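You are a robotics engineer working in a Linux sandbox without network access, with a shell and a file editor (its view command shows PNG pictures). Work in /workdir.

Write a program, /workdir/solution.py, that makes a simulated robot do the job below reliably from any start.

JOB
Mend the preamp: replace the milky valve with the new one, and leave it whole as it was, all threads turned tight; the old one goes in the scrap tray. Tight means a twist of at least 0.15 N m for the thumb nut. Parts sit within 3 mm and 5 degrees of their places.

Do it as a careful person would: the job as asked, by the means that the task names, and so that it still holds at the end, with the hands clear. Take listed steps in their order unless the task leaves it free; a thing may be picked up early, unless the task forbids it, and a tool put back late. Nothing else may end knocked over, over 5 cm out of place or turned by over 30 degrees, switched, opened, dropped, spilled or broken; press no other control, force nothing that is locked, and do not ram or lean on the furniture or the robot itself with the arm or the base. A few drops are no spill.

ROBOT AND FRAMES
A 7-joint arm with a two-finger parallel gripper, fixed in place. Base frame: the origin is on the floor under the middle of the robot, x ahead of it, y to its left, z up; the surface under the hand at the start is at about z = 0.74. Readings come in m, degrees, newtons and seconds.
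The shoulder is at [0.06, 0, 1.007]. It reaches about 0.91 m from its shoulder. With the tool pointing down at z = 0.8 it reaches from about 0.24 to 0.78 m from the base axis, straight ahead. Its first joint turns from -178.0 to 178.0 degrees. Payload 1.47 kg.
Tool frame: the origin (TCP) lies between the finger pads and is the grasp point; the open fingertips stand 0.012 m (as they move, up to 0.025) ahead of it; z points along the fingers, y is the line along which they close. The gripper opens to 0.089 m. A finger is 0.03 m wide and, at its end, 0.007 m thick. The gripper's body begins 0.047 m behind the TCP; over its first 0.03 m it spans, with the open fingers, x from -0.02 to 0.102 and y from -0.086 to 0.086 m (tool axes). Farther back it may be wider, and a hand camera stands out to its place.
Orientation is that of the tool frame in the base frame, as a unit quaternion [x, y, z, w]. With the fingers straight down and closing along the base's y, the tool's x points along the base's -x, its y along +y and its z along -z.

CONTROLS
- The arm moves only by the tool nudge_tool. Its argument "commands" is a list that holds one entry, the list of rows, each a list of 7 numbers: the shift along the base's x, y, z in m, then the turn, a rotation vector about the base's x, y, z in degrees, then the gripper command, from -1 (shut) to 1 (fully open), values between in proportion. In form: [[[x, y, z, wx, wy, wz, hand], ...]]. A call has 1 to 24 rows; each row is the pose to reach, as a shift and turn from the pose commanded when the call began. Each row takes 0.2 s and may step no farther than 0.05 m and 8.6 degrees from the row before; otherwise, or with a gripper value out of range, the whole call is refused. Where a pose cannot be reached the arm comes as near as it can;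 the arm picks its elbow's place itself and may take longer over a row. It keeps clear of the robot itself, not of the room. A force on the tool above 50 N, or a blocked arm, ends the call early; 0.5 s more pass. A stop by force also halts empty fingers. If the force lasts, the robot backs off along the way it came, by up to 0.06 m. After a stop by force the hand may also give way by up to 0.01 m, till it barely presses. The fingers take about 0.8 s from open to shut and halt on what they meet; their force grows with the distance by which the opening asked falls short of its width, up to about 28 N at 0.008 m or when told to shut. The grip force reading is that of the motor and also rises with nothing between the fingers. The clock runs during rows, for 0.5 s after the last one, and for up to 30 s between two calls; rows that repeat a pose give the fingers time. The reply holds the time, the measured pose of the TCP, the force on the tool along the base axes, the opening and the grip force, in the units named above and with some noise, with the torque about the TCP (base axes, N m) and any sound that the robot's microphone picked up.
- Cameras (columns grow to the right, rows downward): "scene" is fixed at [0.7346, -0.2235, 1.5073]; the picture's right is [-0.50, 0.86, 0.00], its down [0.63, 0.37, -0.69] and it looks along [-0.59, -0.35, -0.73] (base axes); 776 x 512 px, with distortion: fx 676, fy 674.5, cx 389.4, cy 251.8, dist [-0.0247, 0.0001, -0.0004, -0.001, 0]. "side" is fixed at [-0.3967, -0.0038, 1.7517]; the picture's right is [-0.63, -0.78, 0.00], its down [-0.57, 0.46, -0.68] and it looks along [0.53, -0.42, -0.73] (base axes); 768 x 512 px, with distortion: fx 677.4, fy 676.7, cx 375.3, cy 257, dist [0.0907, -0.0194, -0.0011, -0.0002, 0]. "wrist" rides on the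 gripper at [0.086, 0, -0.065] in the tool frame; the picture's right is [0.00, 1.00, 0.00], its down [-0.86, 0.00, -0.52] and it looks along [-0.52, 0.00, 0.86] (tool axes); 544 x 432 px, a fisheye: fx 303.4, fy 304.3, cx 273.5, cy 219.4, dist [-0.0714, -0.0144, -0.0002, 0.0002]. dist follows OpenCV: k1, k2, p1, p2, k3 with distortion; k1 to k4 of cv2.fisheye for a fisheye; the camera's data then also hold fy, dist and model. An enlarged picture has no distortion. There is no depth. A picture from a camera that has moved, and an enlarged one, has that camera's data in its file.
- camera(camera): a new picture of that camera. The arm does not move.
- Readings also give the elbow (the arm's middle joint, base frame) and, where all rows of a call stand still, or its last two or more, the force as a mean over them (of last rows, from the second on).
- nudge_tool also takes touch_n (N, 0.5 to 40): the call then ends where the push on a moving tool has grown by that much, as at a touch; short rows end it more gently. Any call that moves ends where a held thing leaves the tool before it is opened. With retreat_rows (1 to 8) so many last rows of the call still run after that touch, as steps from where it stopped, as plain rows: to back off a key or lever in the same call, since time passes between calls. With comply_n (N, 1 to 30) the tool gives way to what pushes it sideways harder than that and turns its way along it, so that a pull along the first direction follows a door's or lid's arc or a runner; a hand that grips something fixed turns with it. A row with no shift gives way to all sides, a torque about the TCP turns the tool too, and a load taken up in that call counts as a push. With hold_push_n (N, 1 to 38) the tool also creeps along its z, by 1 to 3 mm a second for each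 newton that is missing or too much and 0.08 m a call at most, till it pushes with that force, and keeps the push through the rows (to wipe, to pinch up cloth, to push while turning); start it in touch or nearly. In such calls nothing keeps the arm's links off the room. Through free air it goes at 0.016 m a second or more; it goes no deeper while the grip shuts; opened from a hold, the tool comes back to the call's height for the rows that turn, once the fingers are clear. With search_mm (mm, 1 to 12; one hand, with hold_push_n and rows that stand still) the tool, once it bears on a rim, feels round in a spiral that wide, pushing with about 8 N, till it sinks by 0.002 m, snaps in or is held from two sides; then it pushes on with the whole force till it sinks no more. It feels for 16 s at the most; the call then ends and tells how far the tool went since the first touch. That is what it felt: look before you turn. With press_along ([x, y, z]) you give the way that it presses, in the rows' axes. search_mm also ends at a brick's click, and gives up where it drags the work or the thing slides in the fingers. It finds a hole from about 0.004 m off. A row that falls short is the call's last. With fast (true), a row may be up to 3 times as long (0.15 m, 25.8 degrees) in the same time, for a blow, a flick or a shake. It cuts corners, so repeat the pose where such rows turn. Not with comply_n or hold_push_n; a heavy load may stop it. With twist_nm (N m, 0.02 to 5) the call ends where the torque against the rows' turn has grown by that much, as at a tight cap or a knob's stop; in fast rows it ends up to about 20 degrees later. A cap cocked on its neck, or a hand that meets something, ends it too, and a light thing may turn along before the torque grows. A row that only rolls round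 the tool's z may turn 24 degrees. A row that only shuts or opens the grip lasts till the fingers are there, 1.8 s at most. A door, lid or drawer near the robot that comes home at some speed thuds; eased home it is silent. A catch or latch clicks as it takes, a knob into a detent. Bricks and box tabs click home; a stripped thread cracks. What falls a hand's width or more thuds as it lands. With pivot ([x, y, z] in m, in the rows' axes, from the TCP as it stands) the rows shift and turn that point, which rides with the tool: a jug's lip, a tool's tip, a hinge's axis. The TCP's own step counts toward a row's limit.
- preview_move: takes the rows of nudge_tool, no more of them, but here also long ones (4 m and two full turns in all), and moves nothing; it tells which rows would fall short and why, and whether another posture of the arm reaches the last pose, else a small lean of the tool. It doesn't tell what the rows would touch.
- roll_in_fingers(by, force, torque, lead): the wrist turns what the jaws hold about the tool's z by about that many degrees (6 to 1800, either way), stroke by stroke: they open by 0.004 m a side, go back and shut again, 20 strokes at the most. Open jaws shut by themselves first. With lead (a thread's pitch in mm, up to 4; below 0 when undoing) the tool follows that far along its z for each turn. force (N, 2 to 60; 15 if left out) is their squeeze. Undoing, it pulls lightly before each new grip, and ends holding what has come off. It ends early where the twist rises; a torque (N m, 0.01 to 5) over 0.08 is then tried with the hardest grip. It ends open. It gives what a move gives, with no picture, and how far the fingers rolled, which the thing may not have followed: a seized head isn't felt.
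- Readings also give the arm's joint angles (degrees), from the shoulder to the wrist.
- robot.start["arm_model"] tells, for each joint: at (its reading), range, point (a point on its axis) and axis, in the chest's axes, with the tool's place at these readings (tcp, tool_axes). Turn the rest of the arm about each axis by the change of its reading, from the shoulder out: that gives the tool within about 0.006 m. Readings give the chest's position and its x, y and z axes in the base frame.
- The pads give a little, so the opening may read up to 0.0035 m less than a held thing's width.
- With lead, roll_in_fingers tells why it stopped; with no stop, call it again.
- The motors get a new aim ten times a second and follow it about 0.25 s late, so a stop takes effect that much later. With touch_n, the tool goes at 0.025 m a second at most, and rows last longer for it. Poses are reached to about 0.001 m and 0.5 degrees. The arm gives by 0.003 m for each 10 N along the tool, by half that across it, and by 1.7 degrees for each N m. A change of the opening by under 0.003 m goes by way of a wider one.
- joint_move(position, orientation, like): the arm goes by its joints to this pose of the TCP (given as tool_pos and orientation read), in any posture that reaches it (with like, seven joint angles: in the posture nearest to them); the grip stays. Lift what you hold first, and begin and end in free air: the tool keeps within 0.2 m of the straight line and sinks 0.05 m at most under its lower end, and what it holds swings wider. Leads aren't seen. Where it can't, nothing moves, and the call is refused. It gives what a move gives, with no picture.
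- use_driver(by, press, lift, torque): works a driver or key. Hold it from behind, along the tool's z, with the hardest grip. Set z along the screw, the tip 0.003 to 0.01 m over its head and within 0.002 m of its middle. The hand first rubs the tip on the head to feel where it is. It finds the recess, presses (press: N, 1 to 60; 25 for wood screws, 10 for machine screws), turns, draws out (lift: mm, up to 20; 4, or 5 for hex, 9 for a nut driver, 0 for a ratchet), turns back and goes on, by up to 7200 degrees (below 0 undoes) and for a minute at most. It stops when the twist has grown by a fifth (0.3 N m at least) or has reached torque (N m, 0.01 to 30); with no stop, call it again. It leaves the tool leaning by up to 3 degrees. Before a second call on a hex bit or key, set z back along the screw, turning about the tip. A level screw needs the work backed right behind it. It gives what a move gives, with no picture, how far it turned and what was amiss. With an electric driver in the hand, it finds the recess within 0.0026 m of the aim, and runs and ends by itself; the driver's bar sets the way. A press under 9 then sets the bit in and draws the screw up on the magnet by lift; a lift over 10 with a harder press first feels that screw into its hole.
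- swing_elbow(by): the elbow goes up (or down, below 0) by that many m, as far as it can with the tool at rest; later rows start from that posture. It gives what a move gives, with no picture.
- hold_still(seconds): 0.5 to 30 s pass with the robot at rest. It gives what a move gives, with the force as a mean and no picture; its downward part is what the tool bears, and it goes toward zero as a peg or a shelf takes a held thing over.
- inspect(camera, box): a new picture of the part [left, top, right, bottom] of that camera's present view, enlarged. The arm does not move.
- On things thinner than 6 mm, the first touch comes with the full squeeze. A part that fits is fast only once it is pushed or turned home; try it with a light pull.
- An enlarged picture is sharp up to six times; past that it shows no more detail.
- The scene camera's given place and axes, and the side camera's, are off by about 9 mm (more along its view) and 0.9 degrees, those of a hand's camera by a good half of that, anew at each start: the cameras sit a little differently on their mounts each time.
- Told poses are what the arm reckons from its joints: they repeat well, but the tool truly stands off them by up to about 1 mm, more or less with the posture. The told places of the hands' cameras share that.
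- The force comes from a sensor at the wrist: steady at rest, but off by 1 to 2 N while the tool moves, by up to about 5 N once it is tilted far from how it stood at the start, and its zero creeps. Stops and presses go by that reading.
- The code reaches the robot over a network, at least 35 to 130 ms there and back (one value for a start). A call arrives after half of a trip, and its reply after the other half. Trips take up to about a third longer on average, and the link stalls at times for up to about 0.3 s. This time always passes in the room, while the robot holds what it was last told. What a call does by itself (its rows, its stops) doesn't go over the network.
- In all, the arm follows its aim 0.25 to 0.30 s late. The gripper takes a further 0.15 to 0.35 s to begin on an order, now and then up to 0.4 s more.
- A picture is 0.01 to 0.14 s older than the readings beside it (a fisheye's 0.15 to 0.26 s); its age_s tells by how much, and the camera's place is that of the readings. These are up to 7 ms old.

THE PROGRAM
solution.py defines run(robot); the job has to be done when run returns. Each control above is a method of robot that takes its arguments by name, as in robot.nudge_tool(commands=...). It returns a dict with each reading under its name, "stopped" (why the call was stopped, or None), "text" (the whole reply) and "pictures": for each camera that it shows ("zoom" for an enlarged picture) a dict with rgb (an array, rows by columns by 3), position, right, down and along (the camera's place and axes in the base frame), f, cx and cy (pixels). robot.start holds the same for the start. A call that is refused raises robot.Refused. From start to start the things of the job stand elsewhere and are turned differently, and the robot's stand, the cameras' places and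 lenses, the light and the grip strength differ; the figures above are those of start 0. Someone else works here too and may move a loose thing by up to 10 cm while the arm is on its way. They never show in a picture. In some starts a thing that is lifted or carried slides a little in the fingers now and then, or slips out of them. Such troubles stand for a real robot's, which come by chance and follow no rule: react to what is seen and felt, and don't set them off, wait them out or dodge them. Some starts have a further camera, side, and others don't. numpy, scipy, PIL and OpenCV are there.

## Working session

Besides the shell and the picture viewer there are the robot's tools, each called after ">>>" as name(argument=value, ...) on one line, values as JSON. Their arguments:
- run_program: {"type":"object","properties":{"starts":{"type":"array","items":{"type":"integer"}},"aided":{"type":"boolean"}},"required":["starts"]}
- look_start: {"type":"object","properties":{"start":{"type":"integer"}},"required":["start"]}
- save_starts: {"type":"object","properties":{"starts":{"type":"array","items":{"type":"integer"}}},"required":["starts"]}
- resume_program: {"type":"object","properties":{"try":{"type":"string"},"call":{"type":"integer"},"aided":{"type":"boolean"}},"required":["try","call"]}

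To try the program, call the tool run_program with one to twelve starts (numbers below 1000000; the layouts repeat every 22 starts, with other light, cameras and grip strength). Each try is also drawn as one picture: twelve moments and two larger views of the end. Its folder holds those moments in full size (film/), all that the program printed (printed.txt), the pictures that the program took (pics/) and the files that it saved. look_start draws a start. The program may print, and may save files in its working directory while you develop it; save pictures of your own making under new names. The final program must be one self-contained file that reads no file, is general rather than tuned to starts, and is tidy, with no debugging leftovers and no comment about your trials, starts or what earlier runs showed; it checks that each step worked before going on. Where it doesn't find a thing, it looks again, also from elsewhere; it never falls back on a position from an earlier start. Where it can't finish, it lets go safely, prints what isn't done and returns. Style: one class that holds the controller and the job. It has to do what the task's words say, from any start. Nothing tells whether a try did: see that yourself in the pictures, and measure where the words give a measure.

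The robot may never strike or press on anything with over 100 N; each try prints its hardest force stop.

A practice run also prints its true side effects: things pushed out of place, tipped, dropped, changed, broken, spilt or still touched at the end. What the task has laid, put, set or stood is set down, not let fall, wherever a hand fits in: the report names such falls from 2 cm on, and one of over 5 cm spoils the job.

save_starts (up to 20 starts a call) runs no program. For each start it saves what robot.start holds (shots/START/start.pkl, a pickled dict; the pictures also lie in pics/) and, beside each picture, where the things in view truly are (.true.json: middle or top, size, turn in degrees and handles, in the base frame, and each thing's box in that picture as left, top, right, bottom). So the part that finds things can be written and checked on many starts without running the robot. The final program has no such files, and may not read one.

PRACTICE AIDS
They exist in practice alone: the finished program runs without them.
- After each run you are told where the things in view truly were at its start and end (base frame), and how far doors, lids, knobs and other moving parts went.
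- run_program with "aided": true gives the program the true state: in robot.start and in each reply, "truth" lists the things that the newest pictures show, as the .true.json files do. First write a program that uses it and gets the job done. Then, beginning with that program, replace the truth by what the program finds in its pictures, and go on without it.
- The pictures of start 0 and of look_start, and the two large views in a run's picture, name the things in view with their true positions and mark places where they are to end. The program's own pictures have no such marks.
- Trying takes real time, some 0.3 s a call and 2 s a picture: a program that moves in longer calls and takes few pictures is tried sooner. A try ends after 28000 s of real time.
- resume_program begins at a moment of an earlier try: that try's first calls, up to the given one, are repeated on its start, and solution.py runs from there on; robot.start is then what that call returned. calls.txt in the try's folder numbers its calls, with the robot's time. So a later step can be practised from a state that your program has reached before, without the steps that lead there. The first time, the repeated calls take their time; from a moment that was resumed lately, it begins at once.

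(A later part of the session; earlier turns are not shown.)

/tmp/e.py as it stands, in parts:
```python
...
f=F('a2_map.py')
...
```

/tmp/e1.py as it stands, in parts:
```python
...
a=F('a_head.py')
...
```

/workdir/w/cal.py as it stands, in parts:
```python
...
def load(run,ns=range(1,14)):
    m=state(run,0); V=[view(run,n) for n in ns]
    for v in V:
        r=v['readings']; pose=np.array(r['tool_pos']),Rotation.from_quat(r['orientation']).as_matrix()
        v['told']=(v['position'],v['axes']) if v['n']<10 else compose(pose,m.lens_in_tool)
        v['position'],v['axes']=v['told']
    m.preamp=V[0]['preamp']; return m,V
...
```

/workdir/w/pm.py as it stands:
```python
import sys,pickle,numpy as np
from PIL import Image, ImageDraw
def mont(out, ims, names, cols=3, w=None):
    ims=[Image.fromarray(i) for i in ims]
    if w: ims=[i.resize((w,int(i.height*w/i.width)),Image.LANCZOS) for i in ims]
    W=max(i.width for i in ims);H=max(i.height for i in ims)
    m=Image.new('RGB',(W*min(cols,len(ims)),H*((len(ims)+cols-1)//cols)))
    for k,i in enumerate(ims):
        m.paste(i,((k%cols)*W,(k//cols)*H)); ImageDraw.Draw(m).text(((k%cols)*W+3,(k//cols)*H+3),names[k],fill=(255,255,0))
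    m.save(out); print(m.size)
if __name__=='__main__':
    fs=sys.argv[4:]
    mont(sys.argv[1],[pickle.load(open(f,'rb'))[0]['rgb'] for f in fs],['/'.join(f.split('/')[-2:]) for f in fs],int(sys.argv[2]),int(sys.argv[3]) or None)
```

View /tmp/a.png

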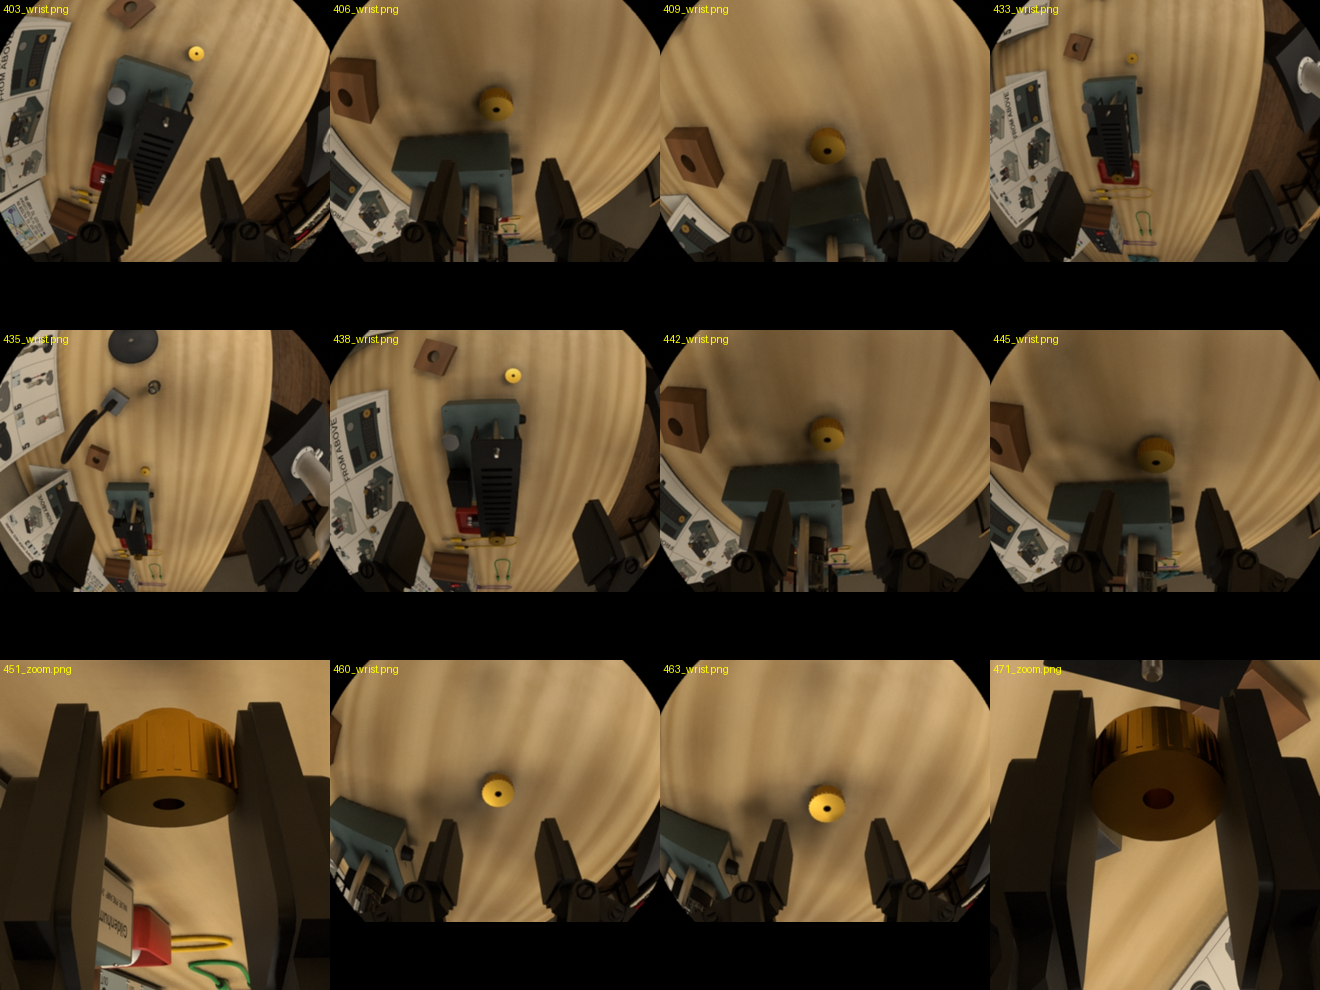

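>>> run_program(starts=[248,249,250,251,252,253,254,255,256,257,258,259], aided=false)

```text
start 248: the program ran to its end; ended at 775 s after 452 calls; force stops 0; side effects: none; picture: runs/050_start248/film.png
truly, at the start (base frame, m): valve guard middle [0.602, -0.326, 0.859], turned -135.0 degrees; thumb nut middle [0.65, -0.278, 0.892], turned -135.0 degrees; thumb nut middle [0.554, -0.374, 0.892], turned -135.0 degrees; valve middle [0.62, -0.308, 0.828], turned -135.0 degrees; new valve middle [0.298, -0.354, 0.755], turned -104.0 degrees; milky valve middle [0.583, -0.344, 0.828], turned -135.0 degrees; scrap tray top [0.739, -0.216, 0.744], turned -137.0 degrees
truly, at the end (base frame, m): valve guard middle [0.601, -0.326, 0.859], turned -135.0 degrees; thumb nut middle [0.649, -0.278, 0.892], turned -87.0 degrees; thumb nut middle [0.553, -0.374, 0.892], turned 106.0 degrees; valve middle [0.62, -0.307, 0.828], turned -135.0 degrees; new valve middle [0.583, -0.344, 0.828], turned -134.0 degrees; milky valve middle [0.733, -0.214, 0.759], turned 34.0 degrees; scrap tray top [0.74, -0.217, 0.744], turned -137.0 degrees; pop shield middle [0.392, -0.576, 0.869], turned -85.0 degrees; preamp gain knob middle [0.526, -0.341, 0.764], turned to -140.0 degrees (shut -140.0, open 140.0); valve preamp middle [0.618, -0.343, 0.817], turned -135.0 degrees; valve holder middle [0.395, -0.371, 0.751], turned -100.0 degrees
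truly, parts that move: red power switch turns from -14 (shut) to 14 (open) degrees: -14 at the start, -14 to -14 on the way, -14 at the end; preamp gain knob turns from -140 (shut) to 140 (open) degrees: -140 at the start, -140 to -140 on the way, -140 at the end; desktop synth cutoff knob turns from -140 (shut) to 140 (open) degrees: 75 at the start, 75 to 75 on the way, 75 at the end
The preamp is mended.

start 249: the program ran to its end; ended at 1039 s after 596 calls; force stops 0; side effects: none; picture: runs/050_start249/film.png
truly, at the start (base frame, m): valve guard middle [0.637, -0.291, 0.859], turned -135.0 degrees; thumb nut middle [0.685, -0.243, 0.892], turned -135.0 degrees; thumb nut middle [0.589, -0.339, 0.892], turned -135.0 degrees; valve middle [0.655, -0.272, 0.828], turned -135.0 degrees; new valve middle [0.503, -0.407, 0.782], turned -35.0 degrees; milky valve middle [0.619, -0.309, 0.828], turned -135.0 degrees; scrap tray top [0.729, -0.137, 0.744], turned -144.0 degrees; valve holder middle [0.464, -0.298, 0.751], turned -136.0 degrees; preamp gain knob middle [0.562, -0.306, 0.764], turned to -140.0 degrees (shut -140.0, open 140.0); valve preamp middle [0.654, -0.308, 0.817], turned -135.0 degrees; pop shield middle [0.428, -0.541, 0.869], turned -85.0 degrees; scrap tray middle [0.729, -0.137, 0.754], turned -144.0 degrees
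truly, at the end (base frame, m): valve guard middle [0.636, -0.291, 0.859], turned -135.0 degrees; thumb nut middle [0.685, -0.242, 0.892], turned 101.0 degrees; thumb nut middle [0.589, -0.339, 0.892], turned 88.0 degrees; valve middle [0.655, -0.272, 0.828], turned -135.0 degrees; new valve middle [0.618, -0.309, 0.828], turned -135.0 degrees; milky valve middle [0.725, -0.136, 0.759], turned 27.0 degrees; scrap tray top [0.729, -0.138, 0.744], turned -144.0 degrees; pop shield middle [0.428, -0.541, 0.869], turned -85.0 degrees; preamp gain knob middle [0.561, -0.306, 0.764], turned to -140.0 degrees (shut -140.0, open 140.0); valve preamp middle [0.654, -0.308, 0.817], turned -135.0 degrees; valve holder middle [0.464, -0.298, 0.751], turned -136.0 degrees
truly, parts that move: preamp gain knob turns from -140 (shut) to 140 (open) degrees: -140 at the start, -140 to -140 on the way, -140 at the end; red power switch turns from -14 (shut) to 14 (open) degrees: -14 at the start, -14 to -14 on the way, -14 at the end; desktop synth cutoff knob turns from -140 (shut) to 140 (open) degrees: 75 at the start, 75 to 75 on the way, 75 at the end
Setback: the guard is not where it was thought to be.
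Setback: there is no room to grip the guard.
Setback: there is no room to grip the guard.
Setback: there is no room to grip the guard.
Setback: there is no room to grip the guard.
Setback: there is no room to grip the guard.
Setback: there is no room to grip the guard.
The preamp is mended.

start 250: the program ran to its end; ended at 782 s after 452 calls; force stops 0; side effects: none; picture: runs/050_start250/film.png
truly, at the start (base frame, m): valve guard middle [0.556, 0.095, 0.859], turned -90.0 degrees; thumb nut middle [0.556, 0.163, 0.892], turned -90.0 degrees; thumb nut middle [0.556, 0.027, 0.892], turned -90.0 degrees; valve middle [0.556, 0.121, 0.828], turned -90.0 degrees; new valve middle [0.507, -0.129, 0.782], turned -11.0 degrees; milky valve middle [0.556, 0.069, 0.828], turned -90.0 degrees; scrap tray top [0.615, 0.29, 0.744], turned -74.0 degrees; valve holder middle [0.418, 0.033, 0.751], turned -90.0 degrees; preamp gain knob middle [0.513, 0.031, 0.764], turned to -140.0 degrees (shut -140.0, open 140.0); valve preamp middle [0.58, 0.095, 0.817], turned -90.0 degrees; pop shield middle [0.585, -0.23, 0.869], turned -40.0 degrees
truly, at the end (base frame, m): valve guard middle [0.556, 0.095, 0.859], turned -90.0 degrees; thumb nut middle [0.556, 0.163, 0.892], turned -14.0 degrees; thumb nut middle [0.555, 0.027, 0.892], turned 50.0 degrees; valve middle [0.556, 0.121, 0.828], turned -90.0 degrees; new valve middle [0.555, 0.069, 0.828], turned -91.0 degrees; milky valve middle [0.623, 0.294, 0.759], turned -82.0 degrees; scrap tray top [0.614, 0.29, 0.744], turned -74.0 degrees; pop shield middle [0.585, -0.23, 0.869], turned -40.0 degrees; valve preamp middle [0.58, 0.095, 0.817], turned -90.0 degrees; preamp gain knob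 middle [0.513, 0.031, 0.764], turned to -140.0 degrees (shut -140.0, open 140.0); valve holder middle [0.418, 0.033, 0.751], turned -90.0 degrees
truly, parts that move: preamp gain knob turns from -140 (shut) to 140 (open) degrees: -140 at the start, -140 to -140 on the way, -140 at the end; red power switch turns from -14 (shut) to 14 (open) degrees: -14 at the start, -14 to -14 on the way, -14 at the end; desktop synth cutoff knob turns from -140 (shut) to 140 (open) degrees: 75 at the start, 75 to 75 on the way, 75 at the end; desktop synth volume knob turns from -140 (shut) to 140 (open) degrees: -60 at the start, -60 to -60 on the way, -60 at the end
Setback: the right nut slipped out of the fingers.
The preamp is mended.

start 251: the program ran to its end; ended at 778 s after 440 calls; force stops 0; side effects: none; picture: runs/050_start251/film.png
truly, at the start (base frame, m): valve guard middle [0.538, 0.39, 0.859], turned -45.0 degrees; thumb nut middle [0.49, 0.438, 0.892], turned -45.0 degrees; thumb nut middle [0.586, 0.342, 0.892], turned -45.0 degrees; valve middle [0.52, 0.408, 0.828], turned -45.0 degrees; new valve middle [0.649, 0.277, 0.782], turned 76.0 degrees; milky valve middle [0.556, 0.371, 0.828], turned -45.0 degrees; scrap tray top [0.434, 0.578, 0.744], turned -59.0 degrees
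truly, at the end (base frame, m): valve guard middle [0.538, 0.39, 0.859], turned -45.0 degrees; thumb nut middle [0.49, 0.438, 0.892], turned 145.0 degrees; thumb nut middle [0.586, 0.341, 0.892], turned -165.0 degrees; valve middle [0.519, 0.408, 0.828], turned -45.0 degrees; new valve middle [0.556, 0.371, 0.828], turned -42.0 degrees; milky valve middle [0.431, 0.578, 0.759], turned -51.0 degrees; scrap tray top [0.435, 0.579, 0.744], turned -59.0 degrees; pop shield middle [0.788, 0.18, 0.869], turned 5.0 degrees; preamp gain knob middle [0.553, 0.314, 0.764], turned to -140.0 degrees (shut -140.0, open 140.0); valve preamp middle [0.555, 0.406, 0.817], turned -45.0 degrees; valve holder middle [0.551, 0.253, 0.751], turned -49.0 degrees
truly, parts that move: preamp gain knob turns from -140 (shut) to 140 (open) degrees: -140 at the start, -140 to -140 on the way, -140 at the end; red power switch turns from -14 (shut) to 14 (open) degrees: -14 at the start, -14 to -14 on the way, -14 at the end; desktop synth cutoff knob turns from -140 (shut) to 140 (open) degrees: 75 at the start, 75 to 75 on the way, 75 at the end; desktop synth volume knob turns from -140 (shut) to 140 (open) degrees: -60 at the start, -60 to -60 on the way, -60 at the end
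Setback: the left nut slipped out of the fingers.
Setback: the preamp is not where it was.
The preamp is mended.

start 252: the program ran to its end; ended at 751 s after 416 calls; force stops 0; side effects: none; picture: runs/050_start252/film.png
truly, at the start (base frame, m): valve guard middle [0.566, -0.291, 0.859], turned -135.0 degrees; thumb nut middle [0.614, -0.243, 0.892], turned -135.0 degrees; thumb nut middle [0.518, -0.339, 0.892], turned -135.0 degrees; valve middle [0.585, -0.272, 0.828], turned -135.0 degrees; new valve middle [0.668, -0.443, 0.782], turned -96.0 degrees; milky valve middle [0.548, -0.309, 0.828], turned -135.0 degrees; scrap tray top [0.745, -0.171, 0.744], turned -133.0 degrees
truly, at the end (base frame, m): valve guard middle [0.566, -0.292, 0.859], turned -135.0 degrees; thumb nut middle [0.614, -0.242, 0.892], turned -71.0 degrees; thumb nut middle [0.518, -0.339, 0.892], turned 88.0 degrees; valve middle [0.584, -0.272, 0.828], turned -135.0 degrees; new valve middle [0.548, -0.309, 0.828], turned -134.0 degrees; milky valve middle [0.742, -0.17, 0.759], turned 39.0 degrees; scrap tray top [0.746, -0.171, 0.744], turned -133.0 degrees; pop shield middle [0.357, -0.541, 0.869], turned -85.0 degrees; valve preamp middle [0.583, -0.307, 0.817], turned -135.0 degrees; preamp gain knob middle [0.491, -0.306, 0.764], turned to -140.0 degrees (shut -140.0, open 140.0); valve holder middle [0.431, -0.413, 0.751], turned -118.0 degrees
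truly, parts that move: red power switch turns from -14 (shut) to 14 (open) degrees: -14 at the start, -14 to -14 on the way, -14 at the end; preamp gain knob turns from -140 (shut) to 140 (open) degrees: -140 at the start, -140 to -140 on the way, -140 at the end; desktop synth cutoff knob turns from -140 (shut) to 140 (open) degrees: 75 at the start, 75 to 75 on the way, 75 at the end; desktop synth volume knob turns from -140 (shut) to 140 (open) degrees: -60 at the start, -60 to -60 on the way, -60 at the end
The preamp is mended.

start 253: the program ran to its end; ended at 888 s after 531 calls; force stops 0; side effects: none; picture: runs/050_start253/film.png
truly, at the start (base frame, m): valve guard middle [0.531, -0.397, 0.859], turned -135.0 degrees; thumb nut middle [0.579, -0.349, 0.892], turned -135.0 degrees; thumb nut middle [0.483, -0.445, 0.892], turned -135.0 degrees; valve middle [0.549, -0.378, 0.828], turned -135.0 degrees; new valve middle [0.365, -0.575, 0.782], turned -67.0 degrees; milky valve middle [0.513, -0.415, 0.828], turned -135.0 degrees; scrap tray top [0.609, -0.229, 0.744], turned -130.0 degrees; valve holder middle [0.346, -0.415, 0.751], turned -146.0 degrees; pop shield middle [0.322, -0.647, 0.869], turned -85.0 degrees; preamp gain knob middle [0.456, -0.412, 0.764], turned to -140.0 degrees (shut -140.0, open 140.0); stand stem middle [0.237, -0.605, 0.78], turned -135.0 degrees; shield holder middle [0.322, -0.647, 0.752], turned -85.0 degrees
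truly, at the end (base frame, m): valve guard middle [0.531, -0.396, 0.859], turned -135.0 degrees; thumb nut middle [0.579, -0.348, 0.892], turned -90.0 degrees; thumb nut middle [0.482, -0.444, 0.892], turned -43.0 degrees; valve middle [0.549, -0.378, 0.828], turned -135.0 degrees; new valve middle [0.512, -0.415, 0.828], turned -134.0 degrees; milky valve middle [0.614, -0.23, 0.759], turned -138.0 degrees; scrap tray top [0.607, -0.228, 0.744], turned -130.0 degrees; pop shield middle [0.322, -0.647, 0.869], turned -85.0 degrees; preamp gain knob middle [0.455, -0.411, 0.764], turned to -140.0 degrees (shut -140.0, open 140.0); valve preamp middle [0.547, -0.413, 0.817], turned -135.0 degrees; valve holder middle [0.346, -0.415, 0.751], turned -146.0 degrees
truly, parts that move: preamp gain knob turns from -140 (shut) to 140 (open) degrees: -140 at the start, -140 to -140 on the way, -140 at the end; red power switch turns from -14 (shut) to 14 (open) degrees: -14 at the start, -14 to -14 on the way, -14 at the end; desktop synth cutoff knob turns from -140 (shut) to 140 (open) degrees: 75 at the start, 75 to 75 on the way, 75 at the end; desktop synth volume knob turns from -140 (shut) to 140 (open) degrees: -60 at the start, -60 to -60 on the way, -60 at the end
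Setback: the guard slipped out of the fingers.
Setback: the right nut slipped out of the fingers.
The preamp is mended.

start 254: the program ran to its end; ended at 712 s after 405 calls; force stops 0; side effects: none; picture: runs/050_start254/film.png
truly, at the start (base frame, m): valve guard middle [0.245, -0.506, 0.859], turned -180.0 degrees; thumb nut middle [0.313, -0.506, 0.892], turned -180.0 degrees; thumb nut middle [0.177, -0.506, 0.892], turned -180.0 degrees; valve middle [0.271, -0.506, 0.828], turned -180.0 degrees; new valve middle [0.225, -0.341, 0.782], turned 19.0 degrees; milky valve middle [0.219, -0.506, 0.828], turned -180.0 degrees; scrap tray top [0.435, -0.549, 0.744], turned -175.0 degrees; pop shield middle [-0.08, -0.535, 0.869], turned -130.0 degrees; preamp gain knob middle [0.181, -0.463, 0.764], turned to -140.0 degrees (shut -140.0, open 140.0); valve preamp middle [0.245, -0.53, 0.817], turned -180.0 degrees; valve holder middle [0.029, -0.465, 0.751], turned 150.0 degrees
truly, at the end (base frame, m): valve guard middle [0.245, -0.506, 0.859], turned -180.0 degrees; thumb nut middle [0.313, -0.505, 0.892], turned -141.0 degrees; thumb nut middle [0.177, -0.506, 0.892], turned 50.0 degrees; valve middle [0.271, -0.506, 0.828], turned -180.0 degrees; new valve middle [0.219, -0.506, 0.828], turned 180.0 degrees; milky valve middle [0.437, -0.549, 0.759], turned -167.0 degrees; scrap tray top [0.435, -0.549, 0.744], turned -175.0 degrees; pop shield middle [-0.08, -0.535, 0.869], turned -130.0 degrees; valve preamp middle [0.245, -0.53, 0.817], turned -180.0 degrees; preamp gain knob middle [0.181, -0.463, 0.764], turned to -140.0 degrees (shut -140.0, open 140.0); valve holder middle [0.029, -0.465, 0.751], turned 150.0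 degrees
truly, parts that move: preamp gain knob turns from -140 (shut) to 140 (open) degrees: -140 at the start, -140 to -140 on the way, -140 at the end; red power switch turns from -14 (shut) to 14 (open) degrees: -14 at the start, -14 to -14 on the way, -14 at the end; desktop synth cutoff knob turns from -140 (shut) to 140 (open) degrees: 75 at the start, 75 to 75 on the way, 75 at the end
The preamp is mended.

start 255: the program ran to its end; ended at 714 s after 428 calls; force stops 0; side effects: none; picture: runs/050_start255/film.png
truly, at the start (base frame, m): valve guard middle [0.195, -0.556, 0.859], turned -180.0 degrees; thumb nut middle [0.263, -0.556, 0.892], turned -180.0 degrees; thumb nut middle [0.127, -0.556, 0.892], turned -180.0 degrees; valve middle [0.221, -0.556, 0.828], turned -180.0 degrees; new valve middle [0.069, -0.395, 0.782], turned -92.0 degrees; milky valve middle [0.169, -0.556, 0.828], turned -180.0 degrees; scrap tray top [0.396, -0.514, 0.744], turned 0.0 degrees; preamp gain knob middle [0.131, -0.513, 0.764], turned to -140.0 degrees (shut -140.0, open 140.0); scrap tray middle [0.396, -0.514, 0.754], turned 0.0 degrees
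truly, at the end (base frame, m): valve guard middle [0.195, -0.556, 0.859], turned 180.0 degrees; thumb nut middle [0.263, -0.556, 0.892], turned -45.0 degrees; thumb nut middle [0.127, -0.556, 0.892], turned 8.0 degrees; valve middle [0.221, -0.556, 0.828], turned 180.0 degrees; new valve middle [0.169, -0.556, 0.828], turned -180.0 degrees; milky valve middle [0.396, -0.518, 0.759], turned 171.0 degrees; scrap tray top [0.396, -0.513, 0.744], turned 0.0 degrees; pop shield middle [-0.13, -0.585, 0.869], turned -130.0 degrees; valve preamp middle [0.195, -0.58, 0.817], turned 180.0 degrees; preamp gain knob middle [0.131, -0.513, 0.764], turned to -140.0 degrees (shut -140.0, open 140.0); leaflet middle [0.182, -0.801, 0.873], turned -167.0 degrees; valve holder middle [0.021, -0.576, 0.751], turned -175.0 degrees
truly, parts that move: preamp gain knob turns from -140 (shut) to 140 (open) degrees: -140 at the start, -140 to -140 on the way, -140 at the end; red power switch turns from -14 (shut) to 14 (open) degrees: -14 at the start, -14 to -14 on the way, -14 at the end; desktop synth cutoff knob turns from -140 (shut) to 140 (open) degrees: 75 at the start, 75 to 75 on the way, 75 at the end; desktop synth volume knob turns from -140 (shut) to 140 (open) degrees: -60 at the start, -60 to -60 on the way, -60 at the end
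Setback: the left nut slipped out of the fingers.
The preamp is mended.

start 256: the program ran to its end; ended at 1023 s after 607 calls; force stops 0; side effects: none; picture: runs/050_start256/film.png
truly, at the start (base frame, m): valve guard middle [0.496, -0.432, 0.859], turned -135.0 degrees; thumb nut middle [0.544, -0.384, 0.892], turned -135.0 degrees; thumb nut middle [0.448, -0.48, 0.892], turned -135.0 degrees; valve middle [0.514, -0.414, 0.828], turned -135.0 degrees; new valve middle [0.378, -0.599, 0.782], turned -35.0 degrees; milky valve middle [0.477, -0.45, 0.828], turned -135.0 degrees; scrap tray top [0.64, -0.342, 0.744], turned -134.0 degrees
truly, at the end (base frame, m): valve guard middle [0.496, -0.432, 0.859], turned -135.0 degrees; thumb nut middle [0.544, -0.384, 0.892], turned 73.0 degrees; thumb nut middle [0.447, -0.48, 0.892], turned 54.0 degrees; valve middle [0.514, -0.413, 0.828], turned -135.0 degrees; new valve middle [0.477, -0.45, 0.828], turned -135.0 degrees; milky valve middle [0.635, -0.337, 0.759], turned 38.0 degrees; scrap tray top [0.642, -0.344, 0.744], turned -134.0 degrees; pop shield middle [0.286, -0.682, 0.869], turned -85.0 degrees; preamp gain knob middle [0.42, -0.447, 0.764], turned to -140.0 degrees (shut -140.0, open 140.0); valve preamp middle [0.512, -0.449, 0.817], turned -135.0 degrees; valve holder middle [0.322, -0.539, 0.751], turned -99.0 degrees
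truly, parts that move: red power switch turns from -14 (shut) to 14 (open) degrees: -14 at the start, -14 to -14 on the way, -14 at the end; preamp gain knob turns from -140 (shut) to 140 (open) degrees: -140 at the start, -140 to -140 on the way, -140 at the end; desktop synth cutoff knob turns from -140 (shut) to 140 (open) degrees: 75 at the start, 75 to 75 on the way, 75 at the end; desktop synth volume knob turns from -140 (shut) to 140 (open) degrees: -60 at the start, -60 to -60 on the way, -60 at the end
Setback: the guard slipped out of the fingers.
Setback: the guard met something on its way down.
Setback: the guard met something on its way down.
Setback: the guard met something on its way down.
Setback: the guard met something on its way down.
Setback: the guard met something on its way down.
Setback: the guard met something on its way down.
Setback: the guard met something on its way down.
The preamp is mended.

start 257: the program ran to its end; ended at 683 s after 390 calls; force stops 0; side effects: none; picture: runs/050_start257/film.png
truly, at the start (base frame, m): valve guard middle [0.556, 0.095, 0.859], turned -90.0 degrees; thumb nut middle [0.556, 0.163, 0.892], turned -90.0 degrees; thumb nut middle [0.556, 0.027, 0.892], turned -90.0 degrees; valve middle [0.556, 0.121, 0.828], turned -90.0 degrees; new valve middle [0.494, -0.13, 0.782], turned 104.0 degrees; milky valve middle [0.556, 0.069, 0.828], turned -90.0 degrees; scrap tray top [0.559, 0.291, 0.744], turned -81.0 degrees; pop shield middle [0.585, -0.23, 0.869], turned -40.0 degrees; preamp gain knob middle [0.513, 0.031, 0.764], turned to -140.0 degrees (shut -140.0, open 140.0); valve preamp middle [0.58, 0.095, 0.817], turned -90.0 degrees; valve holder middle [0.606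, -0.092, 0.751], turned -73.0 degrees; stand stem middle [0.495, -0.26, 0.78], turned -90.0 degrees
truly, at the end (base frame, m): valve guard middle [0.556, 0.096, 0.859], turned -90.0 degrees; thumb nut middle [0.555, 0.163, 0.892], turned -39.0 degrees; thumb nut middle [0.556, 0.027, 0.892], turned 86.0 degrees; valve middle [0.555, 0.121, 0.828], turned -90.0 degrees; new valve middle [0.556, 0.069, 0.828], turned -91.0 degrees; milky valve middle [0.566, 0.294, 0.759], turned -88.0 degrees; scrap tray top [0.559, 0.291, 0.744], turned -81.0 degrees; pop shield middle [0.585, -0.23, 0.869], turned -40.0 degrees; valve preamp middle [0.579, 0.095, 0.817], turned -90.0 degrees; preamp gain knob middle [0.513, 0.031, 0.764], turned to -140.0 degrees (shut -140.0, open 140.0); valve holder middle [0.606, -0.092, 0.751], turned -73.0 degrees; leaflet middle [0.849, 0.104, 0.873], turned -88.0 degrees
truly, parts that move: preamp gain knob turns from -140 (shut) to 140 (open) degrees: -140 at the start, -140 to -140 on the way, -140 at the end; red power switch turns from -14 (shut) to 14 (open) degrees: -14 at the start, -14 to -14 on the way, -14 at the end; desktop synth cutoff knob turns from -140 (shut) to 140 (open) degrees: 75 at the start, 75 to 75 on the way, 75 at the end; desktop synth volume knob turns from -140 (shut) to 140 (open) degrees: -60 at the start, -60 to -60 on the way, -60 at the end
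The preamp is mended.

start 258: the program ran to its end; ended at 748 s after 428 calls; force stops 0; side effects: none; picture: runs/050_start258/film.png
truly, at the start (base frame, m): valve guard middle [0.556, 0.095, 0.859], turned -90.0 degrees; thumb nut middle [0.556, 0.163, 0.892], turned -90.0 degrees; thumb nut middle [0.556, 0.027, 0.892], turned -90.0 degrees; valve middle [0.556, 0.121, 0.828], turned -90.0 degrees; new valve middle [0.484, -0.152, 0.782], turned -136.0 degrees; milky valve middle [0.556, 0.069, 0.828], turned -90.0 degrees; scrap tray top [0.545, 0.293, 0.744], turned -63.0 degrees
truly, at the end (base frame, m): valve guard middle [0.556, 0.095, 0.859], turned -90.0 degrees; thumb nut middle [0.555, 0.163, 0.892], turned 147.0 degrees; thumb nut middle [0.555, 0.027, 0.892], turned 118.0 degrees; valve middle [0.555, 0.121, 0.828], turned -90.0 degrees; new valve middle [0.555, 0.069, 0.828], turned -89.0 degrees; milky valve middle [0.549, 0.298, 0.759], turned -72.0 degrees; scrap tray top [0.544, 0.293, 0.744], turned -63.0 degrees; pop shield middle [0.585, -0.23, 0.869], turned -40.0 degrees; valve preamp middle [0.579, 0.095, 0.817], turned -90.0 degrees; preamp gain knob middle [0.513, 0.031, 0.764], turned to -140.0 degrees (shut -140.0, open 140.0); valve holder middle [0.667, -0.071, 0.751], turned -78.0 degrees
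truly, parts that move: red power switch turns from -14 (shut) to 14 (open) degrees: -14 at the start, -14 to -14 on the way, -14 at the end; preamp gain knob turns from -140 (shut) to 140 (open) degrees: -140 at the start, -140 to -140 on the way, -140 at the end; desktop synth cutoff knob turns from -140 (shut) to 140 (open) degrees: 75 at the start, 75 to 75 on the way, 75 at the end; desktop synth volume knob turns from -140 (shut) to 140 (open) degrees: -60 at the start, -60 to -60 on the way, -60 at the end
Setback: the guard is not where it was thought to be.
The preamp is mended.

start 259: the program ran to its end; ended at 866 s after 490 calls; force stops 0; side effects: none; picture: runs/050_start259/film.png
truly, at the start (base frame, m): valve guard middle [0.248, -0.609, 0.859], turned -135.0 degrees; thumb nut middle [0.296, -0.561, 0.892], turned -135.0 degrees; thumb nut middle [0.2, -0.657, 0.892], turned -135.0 degrees; valve middle [0.267, -0.59, 0.828], turned -135.0 degrees; new valve middle [0.045, -0.647, 0.782], turned 118.0 degrees; milky valve middle [0.23, -0.627, 0.828], turned -135.0 degrees; scrap tray top [0.391, -0.516, 0.744], turned -124.0 degrees; red power switch middle [0.646, -0.403, 0.856], turned to -14.0 degrees (shut -14.0, open 14.0); green synth lead middle [0.583, -0.244, 0.743]; desktop synth cutoff knob middle [0.703, -0.38, 0.86], turned to 75.0 degrees (shut -140.0, open 140.0); yellow synth lead middle [0.471, -0.399, 0.743]; desktop synth volume knob middle [0.74, -0.344, 0.86], turned to -60.0 degrees (shut -140.0, open 140.0); green synth plug middle [0.647, -0.144, 0.747], turned -43.0 degrees
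truly, at the end (base frame, m): valve guard middle [0.249, -0.608, 0.859], turned -135.0 degrees; thumb nut middle [0.296, -0.56, 0.892], turned 60.0 degrees; thumb nut middle [0.2, -0.657, 0.892], turned 58.0 degrees; valve middle [0.266, -0.59, 0.828], turned -135.0 degrees; new valve middle [0.23, -0.627, 0.828], turned -134.0 degrees; milky valve middle [0.386, -0.514, 0.759], turned -116.0 degrees; scrap tray top [0.392, -0.518, 0.744], turned -124.0 degrees; preamp gain knob middle [0.173, -0.623, 0.764], turned to -140.0 degrees (shut -140.0, open 140.0); valve preamp middle [0.265, -0.625, 0.817], turned -135.0 degrees; pop shield middle [0.039, -0.859, 0.869], turned -85.0 degrees
truly, parts that move: red power switch turns from -14 (shut) to 14 (open) degrees: -14 at the start, -14 to -14 on the way, -14 at the end; desktop synth cutoff knob turns from -140 (shut) to 140 (open) degrees: 75 at the start, 75 to 75 on the way, 75 at the end; desktop synth volume knob turns from -140 (shut) to 140 (open) degrees: -60 at the start, -60 to -60 on the way, -60 at the end; preamp gain knob turns from -140 (shut) to 140 (open) degrees: -140 at the start, -140 to -140 on the way, -140 at the end
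Setback: the guard slipped out of the fingers.
Setback: the guard slipped out of the fingers.
The preamp is mended.
```

View /workdir/runs/050_start256/film.png

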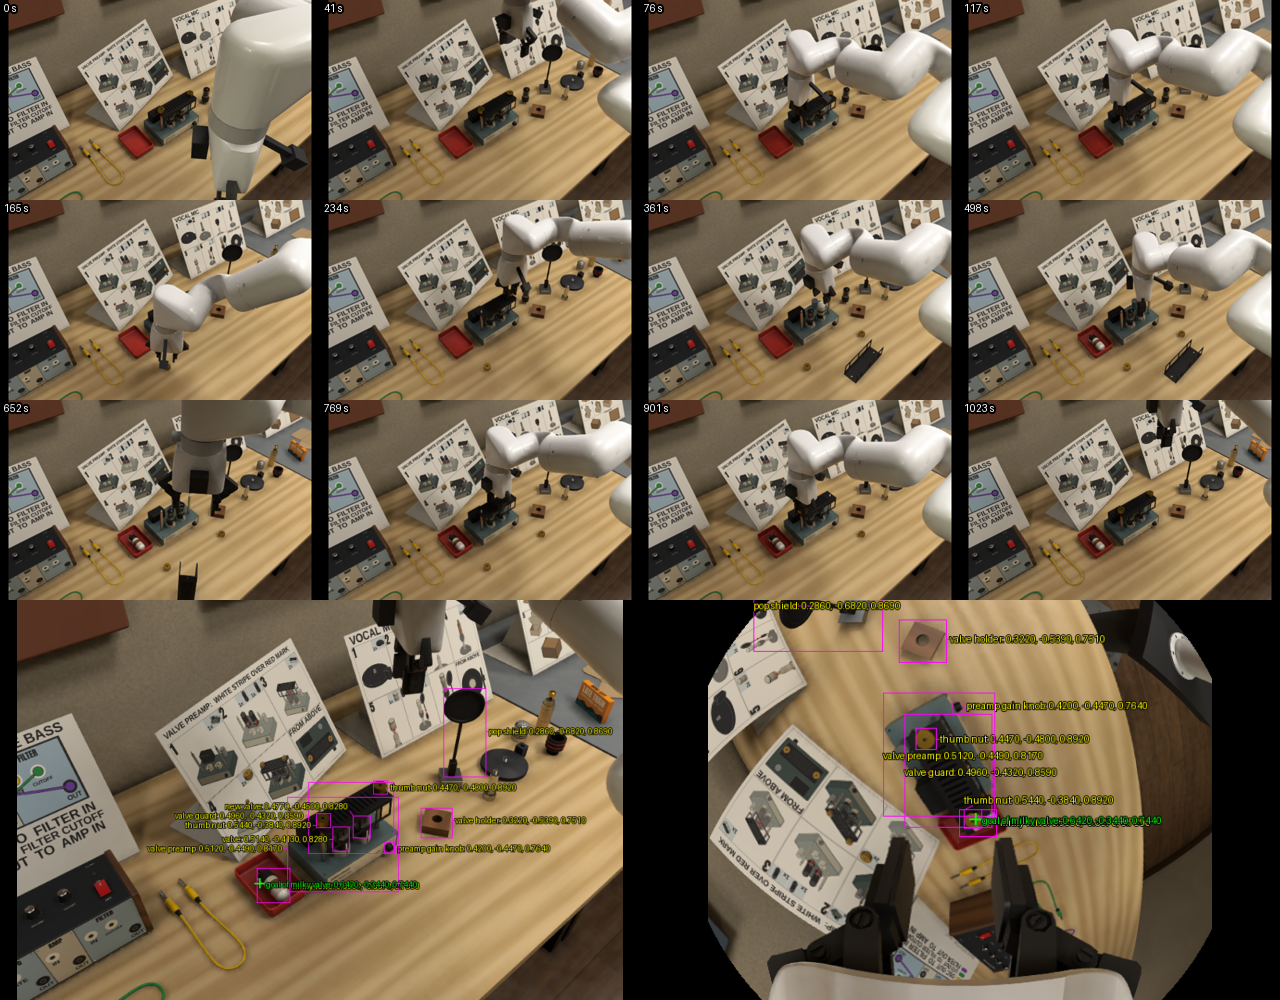

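View /workdir/runs/050_start249/film.png

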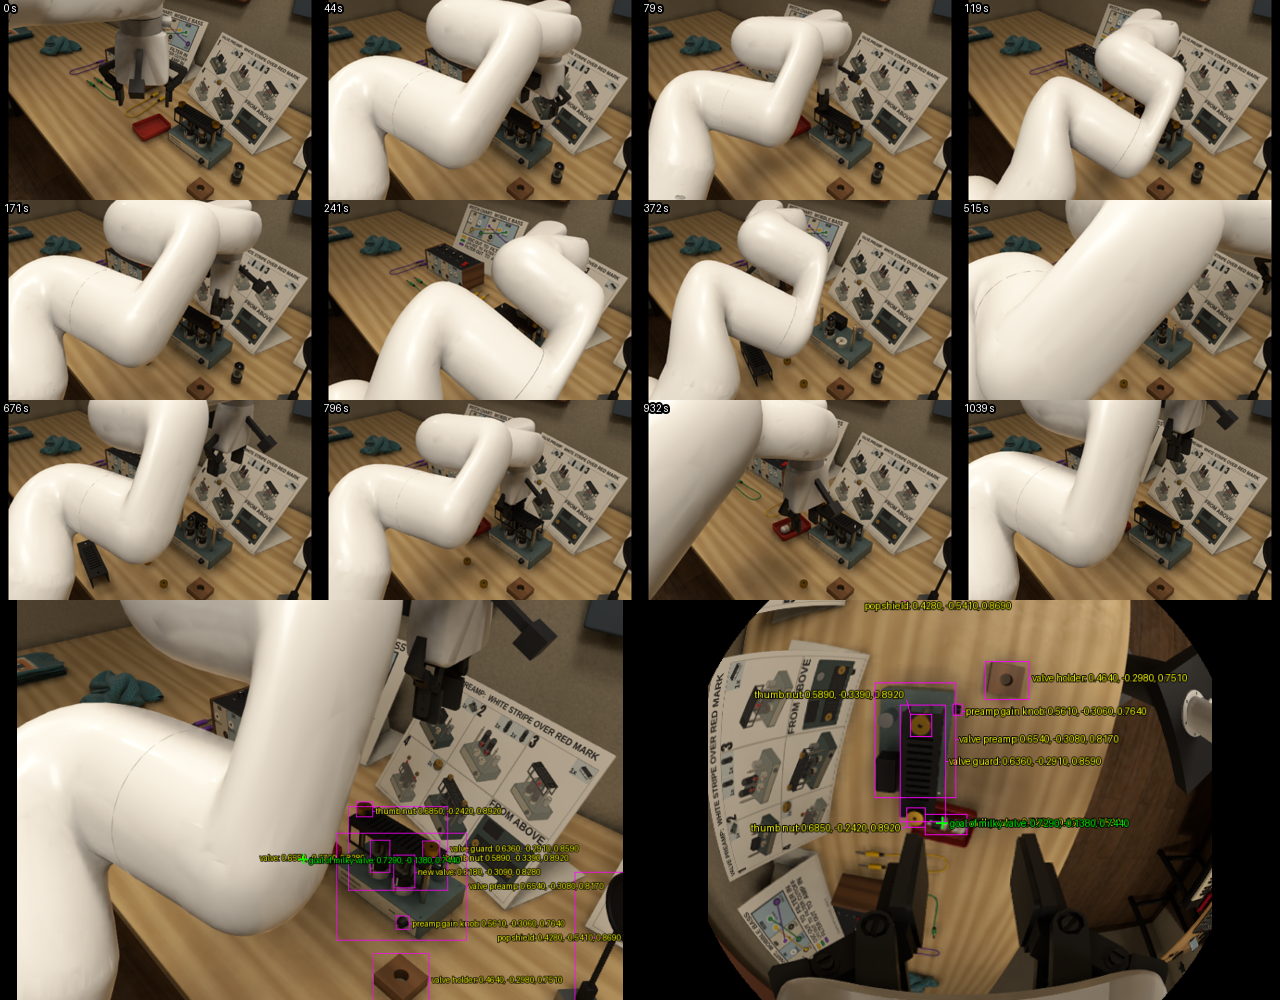

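```bash
cd /workdir && for r in 256 249; do echo $r; grep -v nudge runs/050_start$r/calls.txt | awk '{printf "%s:%d%s ", $1,$2,substr($4,1,1)}'; echo; ls runs/050_start$r/pics | grep png | sed 's/_wrist.png//;s/_zoom.png/z/' | tr '\n' ' '; echo; done
```

```text
256
2:3j 6:11c 8:13c 10:16c 12:20c 14:22c 16:24c 18:27j 21:32c 23:35c 25:37c 28:42c 30:46c 32:48c 34:51c 38:64c 86:156i 96:175c 143:265i 152:278c 164:300j 168:305c 170:308c 172:310c 174:314c 176:317c 178:319c 180:323c 182:326c 184:328c 188:342c 191:351c 194:354c 198:361c 211:386c 214:388i 227:409c 228:409c 232:414i 234:418i 237:424i 240:430c 244:434c 248:440i 254:454c 255:454i 256:454i 270:483i 273:487c 282:499c 283:499i 284:500i 297:520i 300:523c 303:530c 306:533c 313:546c 324:559c 335:572c 345:585c 356:599c 367:612c 378:625c 388:639c 396:652j 400:659c 402:662c 404:664c 406:669c 408:671c 410:673c 412:678c 414:680c 416:683c 419:694c 424:706c 432:722c 440:736j 443:741c 446:745c 449:748c 456:762c 464:775c 467:778c 470:782c 473:786c 480:800i 543:908c 546:912c 549:916c 556:930i 607:1022j 
000_scene.png 000_side.png 000 007 009 012 014 017 019 025 028 030 034 037 039 042 048 109z 121 175z 185 203 205 207 209 211 213 216 218 220 225 228 231 236 250 253z 267 268 272z 274z 278z 281 285 289z 296 297z 298z 313z 316 326 327z 328z 341z 344 348 351 358 370 381 391 403 414 426 436 449 451 453 455 457 459 461 463 465 469 474 482 494 497 500 507 516 519 522 525 532z 598 601 604 611z 
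249
2:2j 7:13c 9:15c 11:18c 13:22c 15:24c 17:26c 19:30c 21:33c 23:35c 26:40c 28:43c 30:45c 32:49c 36:61c 84:152i 94:170c 141:264i 150:277c 160:293c 169:307c 172:316c 175:319c 179:324c 192:348c 195:351i 207:369c 208:370c 212:375i 214:378i 217:384i 220:388c 224:392c 228:398i 233:405c 234:406i 235:406i 249:433i 252:435c 255:441c 258:444c 260:449j 264:453c 266:455c 268:458c 270:462c 272:465c 274:467c 276:471c 278:473c 280:475c 283:485c 287:491c 289:496j 294:506c 296:508c 298:511c 300:515c 302:518c 304:520c 306:524c 308:527c 310:529c 313:538c 315:543j 320:553c 322:555c 324:557c 326:561c 328:564c 330:567c 332:571c 334:573c 336:575c 339:584c 341:589j 346:599c 348:601c 350:604c 352:608c 354:611c 356:613c 358:617c 360:619c 362:622c 365:632c 367:636j 372:646c 374:648c 376:650c 378:655c 380:657c 382:659c 384:663c 386:666c 388:668c 391:677c 393:681j 398:691c 400:693c 402:696c 404:700c 406:702c 408:704c 410:708c 412:711c 414:713c 417:722c 419:727j 424:736c 426:739c 428:741c 430:745c 432:747c 434:749c 436:753c 438:756c 440:758c 443:766c 447:773c 451:778c 457:791c 464:803c 467:805c 470:810c 473:813c 480:828i 536:929c 539:934c 542:937c 549:952i 596:1039j 
000_scene.png 000_side.png 000 008 011 013 016 018 020 023 025 027 031 034 036 039 045 106z 118 172z 182 193 203 207 210 214 228 231z 244 245 250z 252z 255z 258 263 267z 272 273z 274z 289z 293 296 299 305 307 309 312 314 316 318 320 322 325 330 337 339 341 344 346 348 350 352 354 357 365 367 369 371 373 375 377 380 382 385 392 394 397 399 401 403 405 407 409 412 420 422 424 426 428 430 432 434 436 440 447 449 451 453 455 457 459 461 464 467 474 476 478 480 482 484 487 489 491 494 498 502 508 516 519 522 525 532z 590 594 597 604z 
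```

```bash
cd /workdir && cat > w/pp.py <<'E'
import sys,glob; sys.path.insert(0,'/workdir/w')
from pm import *
fs=[glob.glob(f'/workdir/runs/{sys.argv[1]}/pics/{int(n):03d}_[wz]*.png')[0] for n in sys.argv[4:]]
mont('/tmp/a.png',[np.array(Image.open(f).convert('RGB')) for f in fs],[f.split('/')[-1] for f in fs],int(sys.argv[2]),int(sys.argv[3]))
E
python w/pp.py 050_start256 4 330 348 351 358 370 381 391 403 414 426 436 469 474; sed -n 306,345p runs/050_start256/calls.txt | tr '\n' ';'; for n in 351 358 370 381 391 403 414 426 436; do python -c "
import json;p=json.load(open('runs/050_start256/pics/${n}_wrist.json'));print($n,[round(x,3) for x in p['position']],[round(x,2) for x in p['along']])"; done
```

```text
(1320, 786)
306 533.2 s camera;307 535.7 s nudge_tool;308 537.7 s nudge_tool;309 539.1 s nudge_tool;310 540.8 s nudge_tool;311 545.1 s nudge_tool;312 546.1 s nudge_tool;313 546.2 s camera;314 547.3 s nudge_tool;315 548.3 s nudge_tool;316 549.4 s nudge_tool;317 550.7 s nudge_tool;318 552.1 s nudge_tool;319 553.5 s nudge_tool;320 555.0 s nudge_tool;321 556.6 s nudge_tool;322 557.9 s nudge_tool;323 559.1 s nudge_tool;324 559.2 s camera;325 560.3 s nudge_tool;326 561.4 s nudge_tool;327 562.5 s nudge_tool;328 563.8 s nudge_tool;329 565.2 s nudge_tool;330 566.6 s nudge_tool;331 568.1 s nudge_tool;332 569.7 s nudge_tool;333 571.0 s nudge_tool;334 572.3 s nudge_tool;335 572.4 s camera;336 573.5 s nudge_tool;337 574.5 s nudge_tool;338 575.7 s nudge_tool;339 577.0 s nudge_tool;340 578.4 s nudge_tool;341 579.8 s nudge_tool;342 581.3 s nudge_tool;343 582.9 s nudge_tool;344 585.8 s nudge_tool;345 585.9 s camera;351 [0.339, -0.253, 0.932] [-0.14, -0.19, -0.97]
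358 [0.406, -0.274, 0.904] [0.25, 0.94, -0.24]
370 [0.409, -0.262, 0.904] [0.24, 0.94, -0.25]
381 [0.41, -0.258, 0.904] [0.25, 0.93, -0.26]
391 [0.467, -0.259, 0.906] [-0.25, 0.93, -0.27]
403 [0.468, -0.258, 0.913] [-0.25, 0.92, -0.3]
414 [0.467, -0.257, 0.915] [-0.25, 0.92, -0.31]
426 [0.467, -0.258, 0.914] [-0.25, 0.92, -0.29]
436 [0.439, -0.262, 0.927] [0.0, 0.95, -0.3]
```

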